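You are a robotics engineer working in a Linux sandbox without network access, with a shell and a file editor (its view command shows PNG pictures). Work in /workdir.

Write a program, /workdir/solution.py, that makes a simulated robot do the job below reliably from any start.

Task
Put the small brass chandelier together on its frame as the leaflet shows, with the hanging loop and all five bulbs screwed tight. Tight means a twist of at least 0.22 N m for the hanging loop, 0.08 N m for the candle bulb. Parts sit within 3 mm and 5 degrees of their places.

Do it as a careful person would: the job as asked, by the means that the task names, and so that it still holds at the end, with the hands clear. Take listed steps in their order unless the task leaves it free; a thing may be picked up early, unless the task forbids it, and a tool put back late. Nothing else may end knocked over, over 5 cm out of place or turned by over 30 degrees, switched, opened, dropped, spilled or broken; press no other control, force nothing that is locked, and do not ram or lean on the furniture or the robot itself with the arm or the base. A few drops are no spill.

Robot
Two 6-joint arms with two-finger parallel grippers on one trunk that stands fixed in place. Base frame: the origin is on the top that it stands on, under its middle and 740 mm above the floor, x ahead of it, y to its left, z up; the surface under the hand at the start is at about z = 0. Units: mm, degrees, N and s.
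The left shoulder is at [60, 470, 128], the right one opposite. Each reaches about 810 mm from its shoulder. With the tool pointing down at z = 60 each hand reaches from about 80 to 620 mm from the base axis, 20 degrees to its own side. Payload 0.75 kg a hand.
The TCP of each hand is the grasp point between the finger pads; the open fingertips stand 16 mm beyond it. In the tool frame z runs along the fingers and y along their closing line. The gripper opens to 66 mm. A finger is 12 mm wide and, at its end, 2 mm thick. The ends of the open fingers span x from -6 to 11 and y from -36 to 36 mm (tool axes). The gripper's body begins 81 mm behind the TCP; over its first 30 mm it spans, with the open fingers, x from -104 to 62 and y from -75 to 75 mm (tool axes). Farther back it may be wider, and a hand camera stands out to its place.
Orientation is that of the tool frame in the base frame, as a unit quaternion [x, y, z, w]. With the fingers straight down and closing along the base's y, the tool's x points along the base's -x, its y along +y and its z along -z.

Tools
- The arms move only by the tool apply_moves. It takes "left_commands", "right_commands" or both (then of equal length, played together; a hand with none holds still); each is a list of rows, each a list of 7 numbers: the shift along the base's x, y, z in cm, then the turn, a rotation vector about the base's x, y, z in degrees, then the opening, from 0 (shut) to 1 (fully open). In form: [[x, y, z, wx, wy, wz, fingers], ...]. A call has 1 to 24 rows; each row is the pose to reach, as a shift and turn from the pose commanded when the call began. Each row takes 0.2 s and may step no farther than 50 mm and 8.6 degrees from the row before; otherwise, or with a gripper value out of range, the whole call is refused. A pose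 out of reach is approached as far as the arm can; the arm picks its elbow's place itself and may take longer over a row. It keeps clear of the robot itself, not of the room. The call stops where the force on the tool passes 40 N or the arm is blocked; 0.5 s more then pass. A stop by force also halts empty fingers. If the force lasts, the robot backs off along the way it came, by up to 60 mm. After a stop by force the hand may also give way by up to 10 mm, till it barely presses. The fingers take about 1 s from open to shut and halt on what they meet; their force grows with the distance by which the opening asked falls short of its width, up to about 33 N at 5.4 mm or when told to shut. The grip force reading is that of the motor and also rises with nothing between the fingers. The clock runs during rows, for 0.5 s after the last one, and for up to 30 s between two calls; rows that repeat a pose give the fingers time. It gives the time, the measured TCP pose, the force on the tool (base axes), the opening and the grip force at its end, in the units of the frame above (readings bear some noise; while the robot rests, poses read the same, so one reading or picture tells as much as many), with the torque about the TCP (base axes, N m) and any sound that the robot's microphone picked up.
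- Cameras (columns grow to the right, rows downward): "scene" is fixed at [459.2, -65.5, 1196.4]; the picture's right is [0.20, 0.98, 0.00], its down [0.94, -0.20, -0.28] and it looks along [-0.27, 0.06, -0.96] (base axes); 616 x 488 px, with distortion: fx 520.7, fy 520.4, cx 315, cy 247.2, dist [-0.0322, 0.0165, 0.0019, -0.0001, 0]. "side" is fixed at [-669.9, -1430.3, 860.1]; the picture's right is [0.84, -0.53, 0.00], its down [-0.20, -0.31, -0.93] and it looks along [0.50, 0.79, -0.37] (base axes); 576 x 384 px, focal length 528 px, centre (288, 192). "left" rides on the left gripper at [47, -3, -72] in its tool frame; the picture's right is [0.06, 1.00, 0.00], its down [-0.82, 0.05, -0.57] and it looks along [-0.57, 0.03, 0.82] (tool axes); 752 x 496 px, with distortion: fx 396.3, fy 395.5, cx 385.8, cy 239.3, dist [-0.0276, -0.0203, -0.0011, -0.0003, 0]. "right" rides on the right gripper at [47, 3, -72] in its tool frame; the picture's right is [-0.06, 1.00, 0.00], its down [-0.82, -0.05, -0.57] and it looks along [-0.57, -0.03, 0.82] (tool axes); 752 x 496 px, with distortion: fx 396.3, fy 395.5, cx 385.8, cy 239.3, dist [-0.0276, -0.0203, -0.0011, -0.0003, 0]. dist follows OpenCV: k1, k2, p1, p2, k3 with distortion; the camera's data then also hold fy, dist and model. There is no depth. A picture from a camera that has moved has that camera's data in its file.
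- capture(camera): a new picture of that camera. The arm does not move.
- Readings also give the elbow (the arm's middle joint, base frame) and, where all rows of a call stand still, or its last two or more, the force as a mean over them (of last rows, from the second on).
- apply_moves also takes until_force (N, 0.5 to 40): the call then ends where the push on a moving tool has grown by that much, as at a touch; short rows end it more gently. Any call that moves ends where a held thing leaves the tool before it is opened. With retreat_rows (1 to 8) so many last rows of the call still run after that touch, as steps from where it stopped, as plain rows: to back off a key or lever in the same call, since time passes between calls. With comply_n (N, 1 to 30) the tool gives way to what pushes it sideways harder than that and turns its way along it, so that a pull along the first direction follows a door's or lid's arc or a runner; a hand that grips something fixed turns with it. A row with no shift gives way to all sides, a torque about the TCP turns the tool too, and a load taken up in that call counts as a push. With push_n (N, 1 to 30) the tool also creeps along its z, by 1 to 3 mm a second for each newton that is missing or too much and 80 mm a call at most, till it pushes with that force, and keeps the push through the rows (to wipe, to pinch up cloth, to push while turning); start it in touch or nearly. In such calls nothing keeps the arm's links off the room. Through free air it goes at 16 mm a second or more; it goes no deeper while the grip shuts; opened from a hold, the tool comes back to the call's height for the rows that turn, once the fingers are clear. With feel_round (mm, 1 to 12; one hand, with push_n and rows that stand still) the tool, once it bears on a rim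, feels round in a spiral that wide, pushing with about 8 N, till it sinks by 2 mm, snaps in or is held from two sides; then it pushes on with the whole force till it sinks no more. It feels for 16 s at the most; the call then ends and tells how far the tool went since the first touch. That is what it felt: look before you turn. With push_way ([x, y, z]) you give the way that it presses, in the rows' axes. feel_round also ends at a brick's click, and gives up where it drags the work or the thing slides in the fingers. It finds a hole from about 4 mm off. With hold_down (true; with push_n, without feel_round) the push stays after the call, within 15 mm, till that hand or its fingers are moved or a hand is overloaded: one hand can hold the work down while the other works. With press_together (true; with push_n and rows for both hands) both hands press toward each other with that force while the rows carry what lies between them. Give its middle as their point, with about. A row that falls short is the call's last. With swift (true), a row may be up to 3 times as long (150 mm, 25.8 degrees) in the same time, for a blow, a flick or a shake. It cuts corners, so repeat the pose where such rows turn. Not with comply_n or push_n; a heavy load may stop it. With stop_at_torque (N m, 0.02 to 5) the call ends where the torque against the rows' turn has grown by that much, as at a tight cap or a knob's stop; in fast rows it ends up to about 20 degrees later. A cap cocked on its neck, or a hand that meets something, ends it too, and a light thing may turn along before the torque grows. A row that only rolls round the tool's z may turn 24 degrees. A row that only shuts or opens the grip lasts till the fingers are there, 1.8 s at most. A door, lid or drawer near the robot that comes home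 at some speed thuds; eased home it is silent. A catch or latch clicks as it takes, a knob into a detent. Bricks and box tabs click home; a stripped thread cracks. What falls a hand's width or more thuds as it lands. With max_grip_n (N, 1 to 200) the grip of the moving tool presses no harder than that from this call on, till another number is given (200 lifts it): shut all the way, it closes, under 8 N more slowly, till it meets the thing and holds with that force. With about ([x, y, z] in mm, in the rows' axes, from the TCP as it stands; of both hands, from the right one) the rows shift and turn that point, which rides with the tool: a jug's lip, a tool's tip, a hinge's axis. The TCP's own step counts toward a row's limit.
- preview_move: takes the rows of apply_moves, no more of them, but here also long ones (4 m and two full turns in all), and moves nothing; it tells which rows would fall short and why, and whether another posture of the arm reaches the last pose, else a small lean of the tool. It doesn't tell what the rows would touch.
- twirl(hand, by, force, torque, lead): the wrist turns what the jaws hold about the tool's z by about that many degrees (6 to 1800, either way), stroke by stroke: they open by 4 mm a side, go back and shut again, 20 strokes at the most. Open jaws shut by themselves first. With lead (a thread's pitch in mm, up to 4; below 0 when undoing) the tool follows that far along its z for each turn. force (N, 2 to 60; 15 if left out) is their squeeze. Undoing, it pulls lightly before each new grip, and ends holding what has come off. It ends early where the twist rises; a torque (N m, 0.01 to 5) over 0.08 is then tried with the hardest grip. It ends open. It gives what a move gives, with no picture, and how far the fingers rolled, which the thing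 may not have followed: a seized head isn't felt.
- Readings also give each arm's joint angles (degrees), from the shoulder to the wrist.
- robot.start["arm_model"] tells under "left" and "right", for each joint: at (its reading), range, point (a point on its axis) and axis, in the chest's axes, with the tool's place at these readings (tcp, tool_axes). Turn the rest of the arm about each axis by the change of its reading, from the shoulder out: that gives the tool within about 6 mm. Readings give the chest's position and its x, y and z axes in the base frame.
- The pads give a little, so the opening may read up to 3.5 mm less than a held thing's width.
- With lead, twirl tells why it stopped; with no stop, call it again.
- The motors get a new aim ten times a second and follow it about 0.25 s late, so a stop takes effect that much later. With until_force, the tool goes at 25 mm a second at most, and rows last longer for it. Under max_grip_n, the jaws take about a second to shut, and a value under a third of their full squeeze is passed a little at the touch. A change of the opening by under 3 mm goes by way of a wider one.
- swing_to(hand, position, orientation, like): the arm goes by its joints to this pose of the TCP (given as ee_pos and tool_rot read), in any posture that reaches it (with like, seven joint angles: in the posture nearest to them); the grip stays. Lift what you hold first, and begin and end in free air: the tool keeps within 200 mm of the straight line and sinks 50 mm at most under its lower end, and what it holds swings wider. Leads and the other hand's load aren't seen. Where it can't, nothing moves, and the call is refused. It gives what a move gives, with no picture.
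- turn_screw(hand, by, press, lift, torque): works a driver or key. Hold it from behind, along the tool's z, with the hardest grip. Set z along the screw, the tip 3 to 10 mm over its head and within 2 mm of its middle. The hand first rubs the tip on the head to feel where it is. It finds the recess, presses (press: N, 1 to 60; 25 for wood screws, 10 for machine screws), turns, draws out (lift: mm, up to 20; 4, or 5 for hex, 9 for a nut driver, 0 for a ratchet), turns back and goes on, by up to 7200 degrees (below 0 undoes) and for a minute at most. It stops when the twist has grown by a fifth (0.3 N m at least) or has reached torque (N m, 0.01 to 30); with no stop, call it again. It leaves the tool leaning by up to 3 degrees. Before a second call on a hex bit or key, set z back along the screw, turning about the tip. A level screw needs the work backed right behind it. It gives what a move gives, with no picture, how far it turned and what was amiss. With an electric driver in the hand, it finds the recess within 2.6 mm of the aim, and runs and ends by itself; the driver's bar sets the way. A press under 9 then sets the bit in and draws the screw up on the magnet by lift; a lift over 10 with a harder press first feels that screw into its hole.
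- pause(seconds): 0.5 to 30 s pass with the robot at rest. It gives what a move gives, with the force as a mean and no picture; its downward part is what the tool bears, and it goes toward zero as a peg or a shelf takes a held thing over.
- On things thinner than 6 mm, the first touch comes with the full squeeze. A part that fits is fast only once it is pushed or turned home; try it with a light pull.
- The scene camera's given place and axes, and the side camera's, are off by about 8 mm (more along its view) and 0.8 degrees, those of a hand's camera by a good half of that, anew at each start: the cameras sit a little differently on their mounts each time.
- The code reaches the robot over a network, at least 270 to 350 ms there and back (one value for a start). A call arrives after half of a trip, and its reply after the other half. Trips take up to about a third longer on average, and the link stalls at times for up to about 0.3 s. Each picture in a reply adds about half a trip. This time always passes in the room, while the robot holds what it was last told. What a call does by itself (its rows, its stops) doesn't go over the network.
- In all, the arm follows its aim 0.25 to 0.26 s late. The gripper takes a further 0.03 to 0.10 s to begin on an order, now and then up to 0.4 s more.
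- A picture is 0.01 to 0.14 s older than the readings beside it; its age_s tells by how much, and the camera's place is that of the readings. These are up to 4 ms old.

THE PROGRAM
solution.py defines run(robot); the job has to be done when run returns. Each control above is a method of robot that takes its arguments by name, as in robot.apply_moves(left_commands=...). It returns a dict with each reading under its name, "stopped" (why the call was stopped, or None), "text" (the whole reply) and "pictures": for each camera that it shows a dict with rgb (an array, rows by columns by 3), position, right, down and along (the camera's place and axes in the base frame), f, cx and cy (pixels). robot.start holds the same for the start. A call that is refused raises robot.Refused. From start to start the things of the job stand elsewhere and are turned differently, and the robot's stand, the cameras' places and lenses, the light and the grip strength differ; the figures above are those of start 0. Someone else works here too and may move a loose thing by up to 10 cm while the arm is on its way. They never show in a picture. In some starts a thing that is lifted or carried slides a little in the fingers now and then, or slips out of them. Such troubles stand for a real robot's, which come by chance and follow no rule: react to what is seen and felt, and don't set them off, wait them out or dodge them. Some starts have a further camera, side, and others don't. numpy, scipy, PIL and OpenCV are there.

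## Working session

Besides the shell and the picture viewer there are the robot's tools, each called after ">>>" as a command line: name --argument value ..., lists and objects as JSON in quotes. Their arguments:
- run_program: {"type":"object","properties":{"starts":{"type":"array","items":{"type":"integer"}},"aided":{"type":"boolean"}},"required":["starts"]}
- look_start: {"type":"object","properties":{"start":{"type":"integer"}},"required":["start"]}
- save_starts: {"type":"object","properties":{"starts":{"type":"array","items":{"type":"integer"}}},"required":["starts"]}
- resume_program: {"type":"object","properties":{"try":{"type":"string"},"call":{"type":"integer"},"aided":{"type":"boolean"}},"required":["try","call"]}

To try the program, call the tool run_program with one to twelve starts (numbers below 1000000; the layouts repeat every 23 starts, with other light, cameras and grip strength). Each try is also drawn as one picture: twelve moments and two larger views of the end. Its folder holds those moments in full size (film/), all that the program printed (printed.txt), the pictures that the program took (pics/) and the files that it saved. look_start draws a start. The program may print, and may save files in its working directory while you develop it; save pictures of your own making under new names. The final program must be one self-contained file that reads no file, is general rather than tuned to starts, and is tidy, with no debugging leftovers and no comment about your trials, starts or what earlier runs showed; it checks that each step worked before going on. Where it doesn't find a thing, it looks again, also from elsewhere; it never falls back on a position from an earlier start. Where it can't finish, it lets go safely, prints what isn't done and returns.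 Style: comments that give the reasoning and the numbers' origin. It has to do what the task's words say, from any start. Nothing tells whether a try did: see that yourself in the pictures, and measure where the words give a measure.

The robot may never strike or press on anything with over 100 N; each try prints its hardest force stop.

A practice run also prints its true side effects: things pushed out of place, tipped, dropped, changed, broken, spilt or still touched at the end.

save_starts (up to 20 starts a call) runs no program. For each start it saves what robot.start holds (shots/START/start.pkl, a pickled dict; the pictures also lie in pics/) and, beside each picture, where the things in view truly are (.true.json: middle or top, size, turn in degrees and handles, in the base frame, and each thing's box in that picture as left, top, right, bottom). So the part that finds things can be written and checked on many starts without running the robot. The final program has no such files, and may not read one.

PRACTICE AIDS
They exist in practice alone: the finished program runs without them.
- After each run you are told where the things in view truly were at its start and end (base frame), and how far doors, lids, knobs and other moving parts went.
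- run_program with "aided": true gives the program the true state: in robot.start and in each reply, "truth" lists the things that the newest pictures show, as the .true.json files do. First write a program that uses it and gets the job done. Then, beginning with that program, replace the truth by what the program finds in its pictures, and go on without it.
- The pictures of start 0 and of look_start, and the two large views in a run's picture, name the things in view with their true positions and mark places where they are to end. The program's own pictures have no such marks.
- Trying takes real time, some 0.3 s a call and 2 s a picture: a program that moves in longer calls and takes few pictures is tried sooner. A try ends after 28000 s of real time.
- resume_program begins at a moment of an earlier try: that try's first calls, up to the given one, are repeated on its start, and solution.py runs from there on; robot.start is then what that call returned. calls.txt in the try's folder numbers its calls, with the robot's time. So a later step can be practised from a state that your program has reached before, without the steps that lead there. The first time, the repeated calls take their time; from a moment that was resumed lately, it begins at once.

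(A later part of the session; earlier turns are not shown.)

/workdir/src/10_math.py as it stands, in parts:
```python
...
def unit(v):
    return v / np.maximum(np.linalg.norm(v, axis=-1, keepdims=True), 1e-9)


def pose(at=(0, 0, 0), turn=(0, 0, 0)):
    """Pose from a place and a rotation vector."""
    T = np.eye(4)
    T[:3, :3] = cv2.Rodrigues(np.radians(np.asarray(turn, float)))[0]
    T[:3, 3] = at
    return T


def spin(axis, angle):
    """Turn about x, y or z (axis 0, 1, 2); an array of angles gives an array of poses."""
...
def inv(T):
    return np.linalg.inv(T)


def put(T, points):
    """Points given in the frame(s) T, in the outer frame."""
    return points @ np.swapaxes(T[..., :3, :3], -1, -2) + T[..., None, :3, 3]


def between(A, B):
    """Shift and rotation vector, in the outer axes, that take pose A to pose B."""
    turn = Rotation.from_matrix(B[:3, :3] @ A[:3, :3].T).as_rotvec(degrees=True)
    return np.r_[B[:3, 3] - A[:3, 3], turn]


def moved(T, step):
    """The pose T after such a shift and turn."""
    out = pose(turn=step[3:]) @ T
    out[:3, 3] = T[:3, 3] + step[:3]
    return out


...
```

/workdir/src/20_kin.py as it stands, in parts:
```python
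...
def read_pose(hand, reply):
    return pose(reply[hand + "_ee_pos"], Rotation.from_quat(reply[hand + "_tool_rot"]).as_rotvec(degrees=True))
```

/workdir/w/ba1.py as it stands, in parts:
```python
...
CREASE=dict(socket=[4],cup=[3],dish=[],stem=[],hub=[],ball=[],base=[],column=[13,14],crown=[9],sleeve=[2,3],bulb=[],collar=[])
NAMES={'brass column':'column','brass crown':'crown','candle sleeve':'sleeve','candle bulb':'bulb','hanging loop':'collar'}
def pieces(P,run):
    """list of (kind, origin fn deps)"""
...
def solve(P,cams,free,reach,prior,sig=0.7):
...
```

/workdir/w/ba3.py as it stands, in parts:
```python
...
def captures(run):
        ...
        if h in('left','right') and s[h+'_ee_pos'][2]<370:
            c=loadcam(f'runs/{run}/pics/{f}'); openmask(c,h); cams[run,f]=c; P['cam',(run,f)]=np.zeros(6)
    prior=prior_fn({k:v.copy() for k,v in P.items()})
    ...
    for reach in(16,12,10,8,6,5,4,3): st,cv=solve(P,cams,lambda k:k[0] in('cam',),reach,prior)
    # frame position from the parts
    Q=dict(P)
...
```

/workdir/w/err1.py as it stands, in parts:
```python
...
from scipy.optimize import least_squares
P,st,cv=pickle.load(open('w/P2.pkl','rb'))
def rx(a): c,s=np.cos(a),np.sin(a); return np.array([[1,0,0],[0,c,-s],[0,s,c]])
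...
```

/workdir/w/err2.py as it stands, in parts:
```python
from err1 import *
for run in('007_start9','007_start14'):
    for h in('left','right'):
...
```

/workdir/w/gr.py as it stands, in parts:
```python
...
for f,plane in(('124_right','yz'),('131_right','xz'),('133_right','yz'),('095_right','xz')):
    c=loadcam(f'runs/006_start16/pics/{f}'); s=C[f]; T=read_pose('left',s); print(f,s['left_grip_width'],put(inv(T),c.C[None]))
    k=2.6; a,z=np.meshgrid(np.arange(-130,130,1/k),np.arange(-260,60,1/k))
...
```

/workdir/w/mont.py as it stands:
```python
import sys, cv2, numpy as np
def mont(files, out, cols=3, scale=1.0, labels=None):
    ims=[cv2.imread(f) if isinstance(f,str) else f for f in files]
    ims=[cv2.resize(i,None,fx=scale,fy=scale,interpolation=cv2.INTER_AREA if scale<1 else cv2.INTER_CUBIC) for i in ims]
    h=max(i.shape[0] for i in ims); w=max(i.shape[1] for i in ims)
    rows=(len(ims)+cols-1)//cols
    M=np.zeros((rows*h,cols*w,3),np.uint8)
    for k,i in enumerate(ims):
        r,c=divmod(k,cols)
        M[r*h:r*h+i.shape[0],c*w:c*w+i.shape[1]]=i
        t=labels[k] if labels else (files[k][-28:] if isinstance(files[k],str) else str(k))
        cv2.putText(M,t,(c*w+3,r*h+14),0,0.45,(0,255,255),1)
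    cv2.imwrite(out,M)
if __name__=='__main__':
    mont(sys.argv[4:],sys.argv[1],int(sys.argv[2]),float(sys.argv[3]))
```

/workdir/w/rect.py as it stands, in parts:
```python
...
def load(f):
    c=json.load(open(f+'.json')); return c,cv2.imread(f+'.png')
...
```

View /workdir/w/a.png

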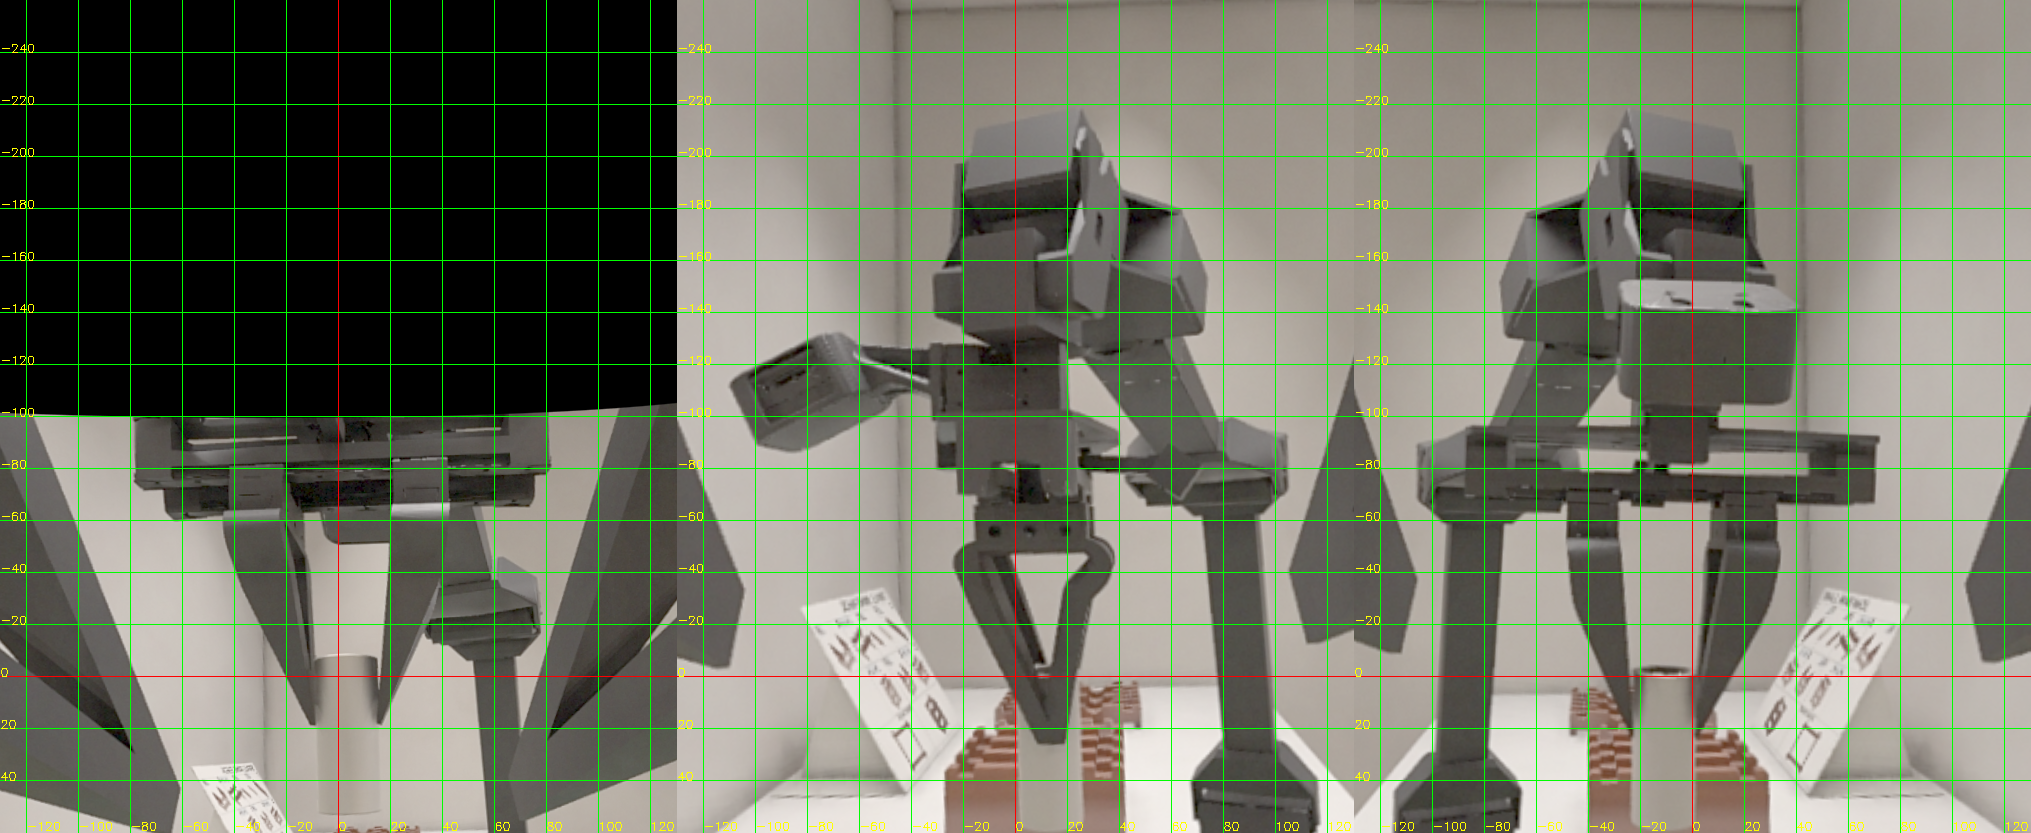

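```bash
cd /workdir; cat > src/30_shapes.py <<'E'

# ------------------------------------------------------------------ shapes
# A shape is a list of pieces. Each piece gives its outline as seen from an eye (points, their
# tangents and outward normals), tells which points it hides, and has a skin of points for
# keeping the arms clear of it.

def along(path, step):
    """Points about step apart on a polyline, with its direction there."""
    path = np.asarray(path, float)
    run = np.r_[0, np.cumsum(np.linalg.norm(np.diff(path, axis=0), axis=1))]
    count = max(1, round(run[-1] / step))
    s = (np.arange(count) + 0.5) * run[-1] / count
    leg = np.searchsorted(run, s) - 1
    way = unit(path[leg + 1] - path[leg])
    return path[leg] + way * (s - run[leg])[:, None], way


def round_about(rz, phi):
    return np.c_[rz[:, 0] * np.cos(phi), rz[:, 0] * np.sin(phi), rz[:, 1]]


class Lathe:
    """A turned piece. Its profile (radius, height) runs from the bottom round the outside to the
    top; rims are the corners of the profile that show as an edge even inside the outline."""

    def __init__(self, profile, rims=(), at=(0, 0, 0)):
        self.at = np.array(at, float)
        self.profile = p = np.array(profile, float)
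        self.wall, self.slope = along(p, 1.0)
        way = unit(np.diff(p, axis=0))
        self.normals = np.c_[way[:, 1], -way[:, 0]]
        bulging = [i for i in range(1, len(p) - 1) if way[i] @ self.normals[i - 1] < 0 or i in rims]
        self.corner, self.phi = np.vstack([[(i, a) for a in np.arange(0, 2 * np.pi, 1 / p[i, 0])] for i in bulging]).T
        self.corner = self.corner.astype(int)
        self.rim = np.isin(self.corner, rims)
        rings = [(r, z, a) for r, z in along(p, 3.0)[0] for a in np.arange(0, 2 * np.pi, 3 / max(r, 1))]
        self.skin = round_about(np.array(rings), np.array(rings)[:, 2]) + self.at

    def outline(self, eye):
        x, y, height = eye - self.at
        far, side = np.hypot(x, y), np.arctan2(y, x)
        # On the wall: the two lines where the line of sight grazes it.
        normal = np.c_[self.slope[:, 1], -self.slope[:, 0]]
        cos = (normal * (self.wall - [0, height])).sum(1) / np.maximum(normal[:, 0] * far, 1e-9)
        k = np.flatnonzero(abs(cos) < 1)
        phi = side + np.r_[np.arccos(cos[k]), -np.arccos(cos[k])]
        k = np.r_[k, k]
        wall = [round_about(v[k], phi) for v in (self.wall, self.slope, normal)]
        # On a corner: where one of its two faces is turned to the eye, or on a rim both.
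        at, below, above = self.profile[self.corner], self.normals[self.corner - 1], self.normals[self.corner]
        sight = np.c_[far * np.cos(self.phi), np.full(len(at), height)] - at
        faces = ((below * sight).sum(1) > 0).astype(int) + ((above * sight).sum(1) > 0)
        k = (faces == 1) | (self.rim & (faces == 2))
        phi = side + self.phi[k]
        ring = [round_about(at[k], phi), np.c_[-np.sin(phi), np.cos(phi), 0 * phi],
                round_about(unit(below + above)[k], phi)]
        out = np.concatenate([np.stack(wall, 1), np.stack(ring, 1)])
        out[:, 0] += self.at
        return out

    def hides(self, points, eye):
        r, z = self.profile[:self.profile[:, 1].argmax() + 1].T
        z = np.maximum.accumulate(z) + 1e-6 * np.arange(len(z))
        p, way = points - self.at, unit(eye - points) + 1e-9
        # Only the stretch of each ray inside the piece's bounding cylinder is sampled.
        a, b = (way[:, :2] ** 2).sum(1), (p * way)[:, :2].sum(1)
        root = np.sqrt(np.maximum(b * b - a * ((p[:, :2] ** 2).sum(1) - r.max() ** 2), 0))
        ends = np.sort((z[[0, -1]] - p[:, 2:]) / way[:, 2:])
        first = np.max([(-b - root) / a, ends[:, 0], 0 * a + 0.5], 0)
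        last = np.min([(-b + root) / a, ends[:, 1], np.linalg.norm(eye - points, axis=1)], 0)
        hidden = last > first
        t = np.linspace(first[hidden], last[hidden], 22)[1:-1]
        x, y, height = np.moveaxis(p[hidden] + t[..., None] * way[hidden], -1, 0)
        hidden[hidden] = (np.hypot(x, y) < np.interp(height, z, r)).any(0)
        return hidden


class Tube:
    """A bent rod; with radius 0, a plain edge."""

    def __init__(self, path, radius):
        self.radius = radius
        self.core, self.way = along(path, 1.0)
        self.beads = self.core[::max(2, int(radius))]
        self.skin = (self.beads[:, None] + radius * np.r_[np.eye(3), -np.eye(3)]).reshape(-1, 3)

    def outline(self, eye):
        normal = unit(np.cross(self.way, self.core - eye))
        return np.concatenate([np.stack([self.core + self.radius * n, self.way, n], 1) for n in (normal, -normal)])

    def hides(self, points, eye):
        sight, beads = points - eye, self.beads - eye
        depth = unit(sight) @ beads.T
        miss = (beads ** 2).sum(1) - depth ** 2
        return ((miss < (0.9 * self.radius) ** 2) & (depth < np.linalg.norm(sight, axis=1)[:, None])).any(1)


class Shape:
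    def __init__(self, *pieces):
        self.pieces = pieces
        self.skin = np.vstack([piece.skin for piece in pieces])
        self.middle = (self.skin.min(0) + self.skin.max(0)) / 2
        self.size = np.linalg.norm(self.skin - self.middle, axis=1).max()

    def hides(self, T, points, eye):
        """Which points, given in the outer frame, the shape at T hides from the eye."""
        points, eye = put(inv(T), points), put(inv(T), eye[None])[0]
        near = np.linalg.norm(np.cross(unit(points - eye), self.middle - eye), axis=1) < self.size + 2
        if near.any():
            near[near] = np.any([piece.hides(points[near], eye) for piece in self.pieces], 0)
        return near


# All sizes below were measured by fitting these outlines to pictures from many sides.
# The origin of each shape is the middle of its foot.
SOCKET_CIRCLE, SOCKET_TOP, CUP_TOP, STEM_TOP, HUB_TOP = 148.0, 149.7, 91.6, 200.5, 86.4
SOCKETS = [spin(2, 180 - 72 * k) @ pose([SOCKET_CIRCLE, 0, 0]) for k in range(5)]
BRANCH = [(30.5, 0, 75.7), (42.5, 0, 91.6), (52.3, 0, 94.8), (69.1, 0, 95.7), (74, 0, 88.2), (89.2, 0, 39.6),
          (105.5, 0, 27.3), (120.1, 0, 25.8), (137, 0, 35.1), (145.7, 0, 51.1), (148.9, 0, 76)]
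FRAME = Shape(
    Lathe([(0, 0), (44.2, 0), (44.2, 3.8), (0, 3.8)]),
    Lathe([(0, 14.8), (14.7, 18.9), (27.2, 29.2), (33.4, 40.4), (30.5, 51.9), (22.2, 58), (0, 58)]),
    Lathe([(0, 66.4), (30.7, 66.4), (30.7, 80.5), (21.5, 85.1), (0, HUB_TOP)]),
    Lathe([(0, HUB_TOP), (4.9, HUB_TOP), (4.9, 198.2), (3.9, STEM_TOP), (0, STEM_TOP)]),
    *[piece for S in SOCKETS for piece in (
        Tube(put(S @ pose([-SOCKET_CIRCLE, 0, 0]), np.array(BRANCH)), 3.8),
        Lathe([(0, 75.7), (10.7, 75.7), (31.6, 80.1), (31.6, 80.6), (0, 80.6)], at=S[:3, 3]),
        Lathe([(0, 80.4), (6, 80.4), (10.8, 86), (14.1, 90.6), (0, 90.6)], rims=[3], at=S[:3, 3]),
        Lathe([(0, CUP_TOP), (9, CUP_TOP), (9, 147.8), (6.5, SOCKET_TOP), (0, SOCKET_TOP)], at=S[:3, 3]))])
RING = np.array([(16.5 * np.cos(a), 0, 34.5 + 16.5 * np.sin(a)) for a in np.linspace(0, 2 * np.pi, 41)])
SHAPES = {
    "column": Shape(Lathe([(0, 0), (20.6, 0), (20.6, 0.3), (14.8, 3.1), (13.1, 7.6), (15.4, 12.1), (21.3, 19),
                           (22.5, 27.7), (20, 35.2), (12.9, 52.7), (10.1, 64.2), (9.6, 72.2), (11, 77.3),
                           (13, 79.5), (5, 79.5), (5, 70), (0, 70)], rims=[13, 14])),
    "crown": Shape(Lathe([(0, 0), (14.5, 0), (12.7, 2.8), (12.7, 7.4), (18.9, 10.8), (25.2, 13.2), (25.6, 17.6),
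                          (21.3, 19.8), (11.5, 21.6), (4.8, 21.8), (4.8, 12), (0, 12)], rims=[9])),
    "loop": Shape(Lathe([(0, 0), (12.6, 0), (11.6, 5.5), (8.4, 13.3), (6, 16.5), (0, 17.6)]), Tube(RING, 3.2)),
    "sleeve": Shape(Lathe([(0, 0), (12, 0), (12, 57), (9.8, 57), (9.8, 45), (0, 45)], rims=[2, 3])),
    "bulb": Shape(Lathe([(0, 0), (2.5, 0), (6, 3.5), (6, 13), (9.2, 13), (13.4, 25), (16.6, 34), (17.3, 47),
                         (15.6, 57), (11, 71), (4.8, 83.5), (3, 88), (0, 88)])),
}

E
cat > src/40_vision.py <<'E'

# ------------------------------------------------------------------ vision
# Things are found and measured by laying their outlines over the edges in a picture. That needs
# no fixed colours or brightness, which differ from camera to camera.

# Corners of one finger (tool axes; y counts outward from its pad).
FINGER = np.array([(x, y, z) for z, xs, ys in ((17, (-4, 8), (0, 3)), (-30, (-24, 20), (1, 18)),
                                               (-52, (-34, 27), (2, 23)), (-66, (-26, 22), (2, 23)))
                   for x in xs for y in ys], float)


def camera_pose(shot):
    """The camera's pose as the robot gives it."""
    axes = np.array([shot["right"], shot["down"], shot["along"]], float).T
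    return pose(shot["position"], Rotation.from_matrix(axes).as_rotvec(degrees=True))


def sample(image, pixels):
    at = pixels.astype(np.float32)
    return cv2.remap(image, at[..., 0], at[..., 1], cv2.INTER_LINEAR)


class Picture:
    def __init__(self, shot):
        self.given = self.T = camera_pose(shot)
        self.focal = np.array([shot["f"], shot.get("fy") or shot["f"]])
        self.centre = np.array([shot["cx"], shot["cy"]])
        self.dist = np.zeros(5) if shot.get("dist") is None else np.array(shot["dist"], float)
        # The root evens out grain and contrast between light and shade. Colour differences are
        # weighted up, as they mark the edge of a thing better than its shading does.
        r, g, b = np.moveaxis(cv2.GaussianBlur(16 * np.sqrt(shot["rgb"] + np.float32(4)), (0, 0), 0.7), -1, 0)
        self.tones = np.dstack([(r + g + b) / 3, 2.5 * (r - g), 1.5 * (g - b)])
        self.free = np.pad(np.ones(np.array(r.shape) - 8, np.float32), 4)
        self.grains = {}

    @property
    def eye(self):
        return self.T[:3, 3]

    def project(self, points):
        p = (points - self.eye) @ self.T[:3, :3]
        x, y = np.moveaxis(p[..., :2] / np.maximum(p[..., 2:], 1e-3), -1, 0)
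        k1, k2, p1, p2, k3 = self.dist
        r2 = np.minimum(x * x + y * y, 2.0)  # the lens model folds back far outside the picture
        scale = 1 + r2 * (k1 + r2 * (k2 + r2 * k3))
        return np.stack([x * scale + 2 * p1 * x * y * (r2 < 2) + p2 * (r2 + 2 * x * x) * (r2 < 2),
                         y * scale + 2 * p2 * x * y * (r2 < 2) + p1 * (r2 + 2 * y * y) * (r2 < 2)],
                        -1) * self.focal + self.centre

    def blank(self, points, margin):
        """Leaves out the part of the picture that a convex thing with these corners covers."""
        p = (points - self.eye) @ self.T[:3, :3]
        hull = cv2.convexHull((p[:, :2] / np.maximum(p[:, 2:], 2) * self.focal + self.centre).astype(np.int32))
        cv2.fillPoly(self.free, [hull], 0)
        cv2.polylines(self.free, [hull], True, 0, 2 * margin)

    def grain(self, blur):
        """Edge direction at each pixel as (cos, sin) of twice its angle, near length 1 on a clear edge."""
        if blur not in self.grains:
            smooth = cv2.GaussianBlur(self.tones, (0, 0), 0.8)
            gx, gy = cv2.Sobel(smooth, -1, 1, 0) / 8, cv2.Sobel(smooth, -1, 0, 1) / 8
            field = np.dstack([(gx * gx - gy * gy).sum(2), 2 * (gx * gy).sum(2)])
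            field *= (self.free / (np.linalg.norm(field, axis=2) + 16))[..., None]
            self.grains[blur] = cv2.GaussianBlur(field, (0, 0), blur)
        return self.grains[blur]

    def outline(self, shape, T, others=(), spacing=5):
        """Points of the shape's outline that nothing hides, about spacing pixels apart, and their tangents."""
        eye = put(inv(T), self.eye[None])[0]
        stride = max(1, round(spacing * np.linalg.norm(eye - shape.middle) / self.focal[0]))
        lines = np.concatenate([piece.outline(eye)[stride // 2::stride] for piece in shape.pieces]) @ T[:3, :3].T
        lines[:, 0] += T[:3, 3]
        for other, U in [(shape, T), *others]:
            lines = lines[~other.hides(U, lines[:, 0] + 0.4 * lines[:, 2], self.eye)]
        return lines[:, 0], lines[:, 1]

    def crossing(self, points, tangents):
        """Pixels of outline points, and the direction across the outline there."""
        pixels = self.project(points)
        way = unit(self.project(points + 0.2 * tangents) - pixels)
        return pixels, way[..., ::-1] * [1, -1]

    def edges(self, pixels, across, reach):
        """How far across from each pixel the likeliest edge lies, and how strong it is."""
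        s = np.arange(-reach - 1, reach + 1.1, 0.5)
        line = pixels[:, None] + s[:, None] * across[:, None]
        tones = sum(sample(self.tones, line + side * across[:, None, ::-1] * [1, -1]) for side in (-1.2, 0, 1.2)) / 3
        change = np.linalg.norm(tones[:, 2:] - tones[:, :-2], axis=2) * (sample(self.free, line)[:, 1:-1] > 0.9)
        a, b, c, s = change[:, :-2], change[:, 1:-1], change[:, 2:], s[2:-2]
        peaks = b * ((b >= a) & (b > c))
        best = np.arange(len(b)), (peaks * np.exp(-(s / reach) ** 2)).argmax(1)
        between_samples = 0.25 * (a - c)[best] / np.minimum((a - 2 * b + c)[best], -1e-6)
        return s[best[1]] + np.clip(between_samples, -0.5, 0.5), peaks[best]


def match(picture, shape, T, tries, blur, others=()):
    """How well the edges follow the shape at each of the poses tries (all near T), and how much
    of its outline is in view there; both are 1 at the most."""
    points, tangents = picture.outline(shape, T, others, spacing=max(3, 2 * blur))
    if len(points) < 5:
        return np.zeros((2, len(tries)))
    moves = tries @ inv(T)
    pixels, across = picture.crossing(put(moves, points), tangents @ np.swapaxes(moves[:, :3, :3], 1, 2))
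    x, y = np.moveaxis(across, -1, 0)
    grain = sample(picture.grain(blur), pixels)
    return (grain[..., 0] * (x * x - y * y) + grain[..., 1] * 2 * x * y).mean(1), sample(picture.free, pixels).mean(1)


class Fit:
    """Moves a shape from the pose T till its outline lies on the edges in all the pictures.

    spread: how far (3 shifts, 3 turns; in the axes of pivot and about it) it may lie from guess.
    reaches: how many pixels to either side each round looks for an edge."""

    def __init__(self, pictures, shape, T, pivot, spread, reaches, others=(), guess=None):
        guess = T if guess is None else guess
        step = between(np.eye(4), inv(pivot) @ T @ inv(guess) @ pivot)
        for reach in reaches:
            self.T = pivot @ pose(step[:3], step[3:]) @ inv(pivot) @ guess
            self.sureness = np.diag(1 / np.square(spread, dtype=float))
            pull = -self.sureness @ step
            self.seen = self.hits = 0
            for picture in pictures:
                points, tangents = picture.outline(shape, self.T, others)
                if len(points) == 0:
                    continue
                free = sample(picture.free, picture.project(points)[None])[0] > 0.9
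                if not free.any():
                    continue
                points = points[free]
                pixels, across = picture.crossing(points, tangents[free])
                off, strength = picture.edges(pixels, across, reach)
                shift = np.stack([((picture.project(points + 0.1 * axis) - pixels) * across).sum(1) * 10
                                  for axis in pivot[:3, :3].T], 1)
                slope = np.c_[shift, np.radians(np.cross(put(inv(pivot), points) - step[:3], shift))]
                # Faint edges count little, and so do those that disagree with the rest. Neighbouring
                # points err together, so each is trusted to 2 pixels only.
                weight = np.clip((strength - 2) / 8, 0, 1) / (1 + (off / max(0.7, reach / 4)) ** 2) ** 2 / 4
                self.sureness += slope.T @ (slope * weight[:, None])
                pull += slope.T @ (weight * off)
                self.seen += len(points)
                self.hits += int(((abs(off) < 1.2) & (strength > 3)).sum())
            step = step + np.linalg.solve(self.sureness, pull)
        self.T = pivot @ pose(step[:3], step[3:]) @ inv(pivot) @ guess
        self.share = self.hits / max(self.seen, 1)


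def grid(*axes):
    return np.stack(np.meshgrid(*axes, indexing="ij"), -1).reshape(-1, len(axes))


def span(half, step):
    return np.arange(-round(half / step), round(half / step) + 1) * step


def poses(steps):
    """Poses from rows of a shift and a rotation vector."""
    T = np.tile(np.eye(4), (len(steps), 1, 1))
    T[:, :3, :3], T[:, :3, 3] = Rotation.from_rotvec(steps[:, 3:], degrees=True).as_matrix(), steps[:, :3]
    return T

E
cat > w/dev.py <<'E'
import pickle,sys,json,glob,os,time; sys.path.insert(0,'/workdir/w')
from mont import mont
for _f in sorted(glob.glob('/workdir/src/[0-8]*.py')): exec(compile(open(_f).read(),_f,'exec'))
np.set_printoptions(precision=2,suppress=True,linewidth=220)
def shot(f):
    d=json.load(open(f+'.json')); d['rgb']=cv2.imread(f+'.png')[...,::-1].copy(); return d
def draw(pic,rgb,items,s=1,gamma=.7,others=()):
    im=(255*(rgb[...,::-1]/255)**gamma).astype(np.uint8); im[pic.free<.5]=(im[pic.free<.5]*[1,.8,.8]+[50,0,0]).clip(0,255)
    im=cv2.resize(im,None,fx=s,fy=s,interpolation=cv2.INTER_CUBIC)
    for shape,T in items:
        X,t=pic.outline(shape,T,others,4)
        if not len(X): continue
        u,n=pic.crossing(X,t); k=(abs(u-300).max(1)<500); u=u[k]; n=n[k]
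        if not len(u): continue
        d,st=pic.edges(u,n,3)
        for p,dd,ss in zip(u,d,st): cv2.circle(im,tuple(np.round(((p+.5)*s-.5)*16).astype(int)),14,(0,255,0) if abs(dd)<1.2 and ss>3 else (0,0,255),-1,cv2.LINE_AA,4)
    return im
def truth(start):
    T={}
    for f in glob.glob(f'/workdir/shots/{start%23}/pics/*.true.json'):
        for x in json.load(open(f))['things']: T[(x['name'],tuple(x['centre']))]=x
    return list(T.values())
NAMES={'brass column':'column','brass crown':'crown','candle sleeve':'sleeve','candle bulb':'bulb','hanging loop':'loop'}
E
cat > w/t.py <<'E'
from dev import *
from ba3 import captures
for t in truth(7): print(t)
P,st,cv=pickle.load(open('w/P2.pkl','rb'))
run='007_start9'; ims=[]
C=captures(run)
for f,s,_ in [c for c in C if c[0].endswith('right')][-8::3]+C[3:6]:
    h=f.split('_')[1]; sh=shot(f'runs/{run}/pics/{f}'); p=Picture(sh); T=read_pose(h,s)
    mount={'left':[-3.7,-1.3,.7,.31,-.39,1.98],'right':[-.2,2.55,.2,-.47,.34,4.02]}[h]
    tool=T@pose(turn=[0,0,mount[5]])
    cam=inv(T)@p.given; cam=moved(cam,np.array(mount)); p.T=T@cam
    w=s[h+'_grip_width']
    for sg in(-1,1): p.blank(put(tool,(FINGER+[0,w/2,0])*[1,sg,1]),1)
    t0=time.time()
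    F=Fit([p],FRAME,pose([350,10,0]),p.T,[15,15,15,5,5,5],[16,12,8,6,4,3,3]); print(f,w,F.seen,F.share,time.time()-t0)
    ims.append(draw(p,sh['rgb'],[(FRAME,F.T)],.85,.5))
mont(ims,'w/a.png',3,1)
E
export OMP_NUM_THREADS=1 OPENBLAS_NUM_THREADS=1; python3 w/t.py
```

```text
{'name': 'brass column', 'centre': [239.0, 231.0, 41.0], 'size': [47.0, 47.0, 82.0], 'yaw': -96.0, 'tilt': 0, 'foot_top_z': [0.0, 82.0], 'box': [369, -47, 427, -6]}
{'name': 'brass crown', 'centre': [324.0, 252.0, 12.0], 'size': [54.0, 54.0, 24.0], 'yaw': -70.0, 'tilt': 0, 'foot_top_z': [0.0, 24.0], 'box': [379, 40, 434, 99]}
{'name': 'candle sleeve', 'centre': [57.0, 260.0, 29.0], 'size': [24.0, 24.0, 57.0], 'yaw': -63.0, 'tilt': 0, 'foot_top_z': [0.0, 57.0]}
{'name': 'candle sleeve', 'centre': [285.0, 398.0, 29.0], 'size': [24.0, 24.0, 57.0], 'yaw': -62.0, 'tilt': 0, 'foot_top_z': [0.0, 57.0], 'box': [548, 29, 602, 70]}
{'name': 'candle sleeve', 'centre': [175.0, 207.0, 29.0], 'size': [24.0, 24.0, 57.0], 'yaw': -106.0, 'tilt': 0, 'foot_top_z': [0.0, 57.0]}
{'name': 'candle sleeve', 'centre': [233.0, 368.0, 29.0], 'size': [24.0, 24.0, 57.0], 'yaw': -73.0, 'tilt': 0, 'foot_top_z': [0.0, 57.0], 'box': [534, -39, 592, -2]}
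{'name': 'candle sleeve', 'centre': [158.0, 296.0, 29.0], 'size': [24.0, 24.0, 57.0], 'yaw': -54.0, 'tilt': 0, 'foot_top_z': [0.0, 57.0]}
{'name': 'hanging loop', 'centre': [433.0, 312.0, 27.0], 'size': [40.0, 27.0, 54.0], 'yaw': -72.0, 'tilt': 0, 'foot_top_z': [0.0, 54.0], 'box': [431, 161, 466, 196]}
{'name': 'candle bulb', 'centre': [186.0, -165.0, 52.0], 'size': [34.0, 34.0, 88.0], 'yaw': -94.0, 'tilt': 0, 'foot_top_z': [8.0, 96.0]}
{'name': 'candle bulb', 'centre': [182.0, -231.0, 52.0], 'size': [34.0, 34.0, 88.0], 'yaw': -94.0, 'tilt': 0, 'foot_top_z': [8.0, 96.0]}
{'name': 'candle bulb', 'centre': [178.0, -296.0, 52.0], 'size': [34.0, 34.0, 88.0], 'yaw': -94.0, 'tilt': 0, 'foot_top_z': [8.0, 96.0]}
{'name': 'candle bulb', 'centre': [250.0, -202.0, 52.0], 'size': [34.0, 34.0, 88.0], 'yaw': -94.0, 'tilt': 0, 'foot_top_z': [8.0, 96.0]}
{'name': 'candle bulb', 'centre': [246.0, -268.0, 52.0], 'size': [34.0, 34.0, 88.0], 'yaw': -94.0, 'tilt': 0, 'foot_top_z': [8.0, 96.0]}
{'name': 'leaflet', 'centre': [436.0, -280.0, 133.0], 'size': [420.0, 193.0, 265.0], 'yaw': -78.0, 'tilt': 0, 'foot_top_z': [0.0, 265.0], 'box': [-27, -2, 125, 214]}
{'name': 'bulb holder', 'centre': [215.0, -233.0, 11.0], 'size': [180.0, 115.0, 22.0], 'yaw': -94.0, 'tilt': 0, 'foot_top_z': [0.0, 22.0]}
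216_right 65.9 0 0.0 0.17255663871765137
223_right 33.1 0 0.0 0.17527508735656738
229_right 5.9 0 0.0 0.16823029518127441
013_left 65.8 547 0.943327239488117 0.20199108123779297
015_left 65.8 857 0.9288214702450408 0.287844181060791
018_left 65.8 541 0.933456561922366 0.21011114120483398
```

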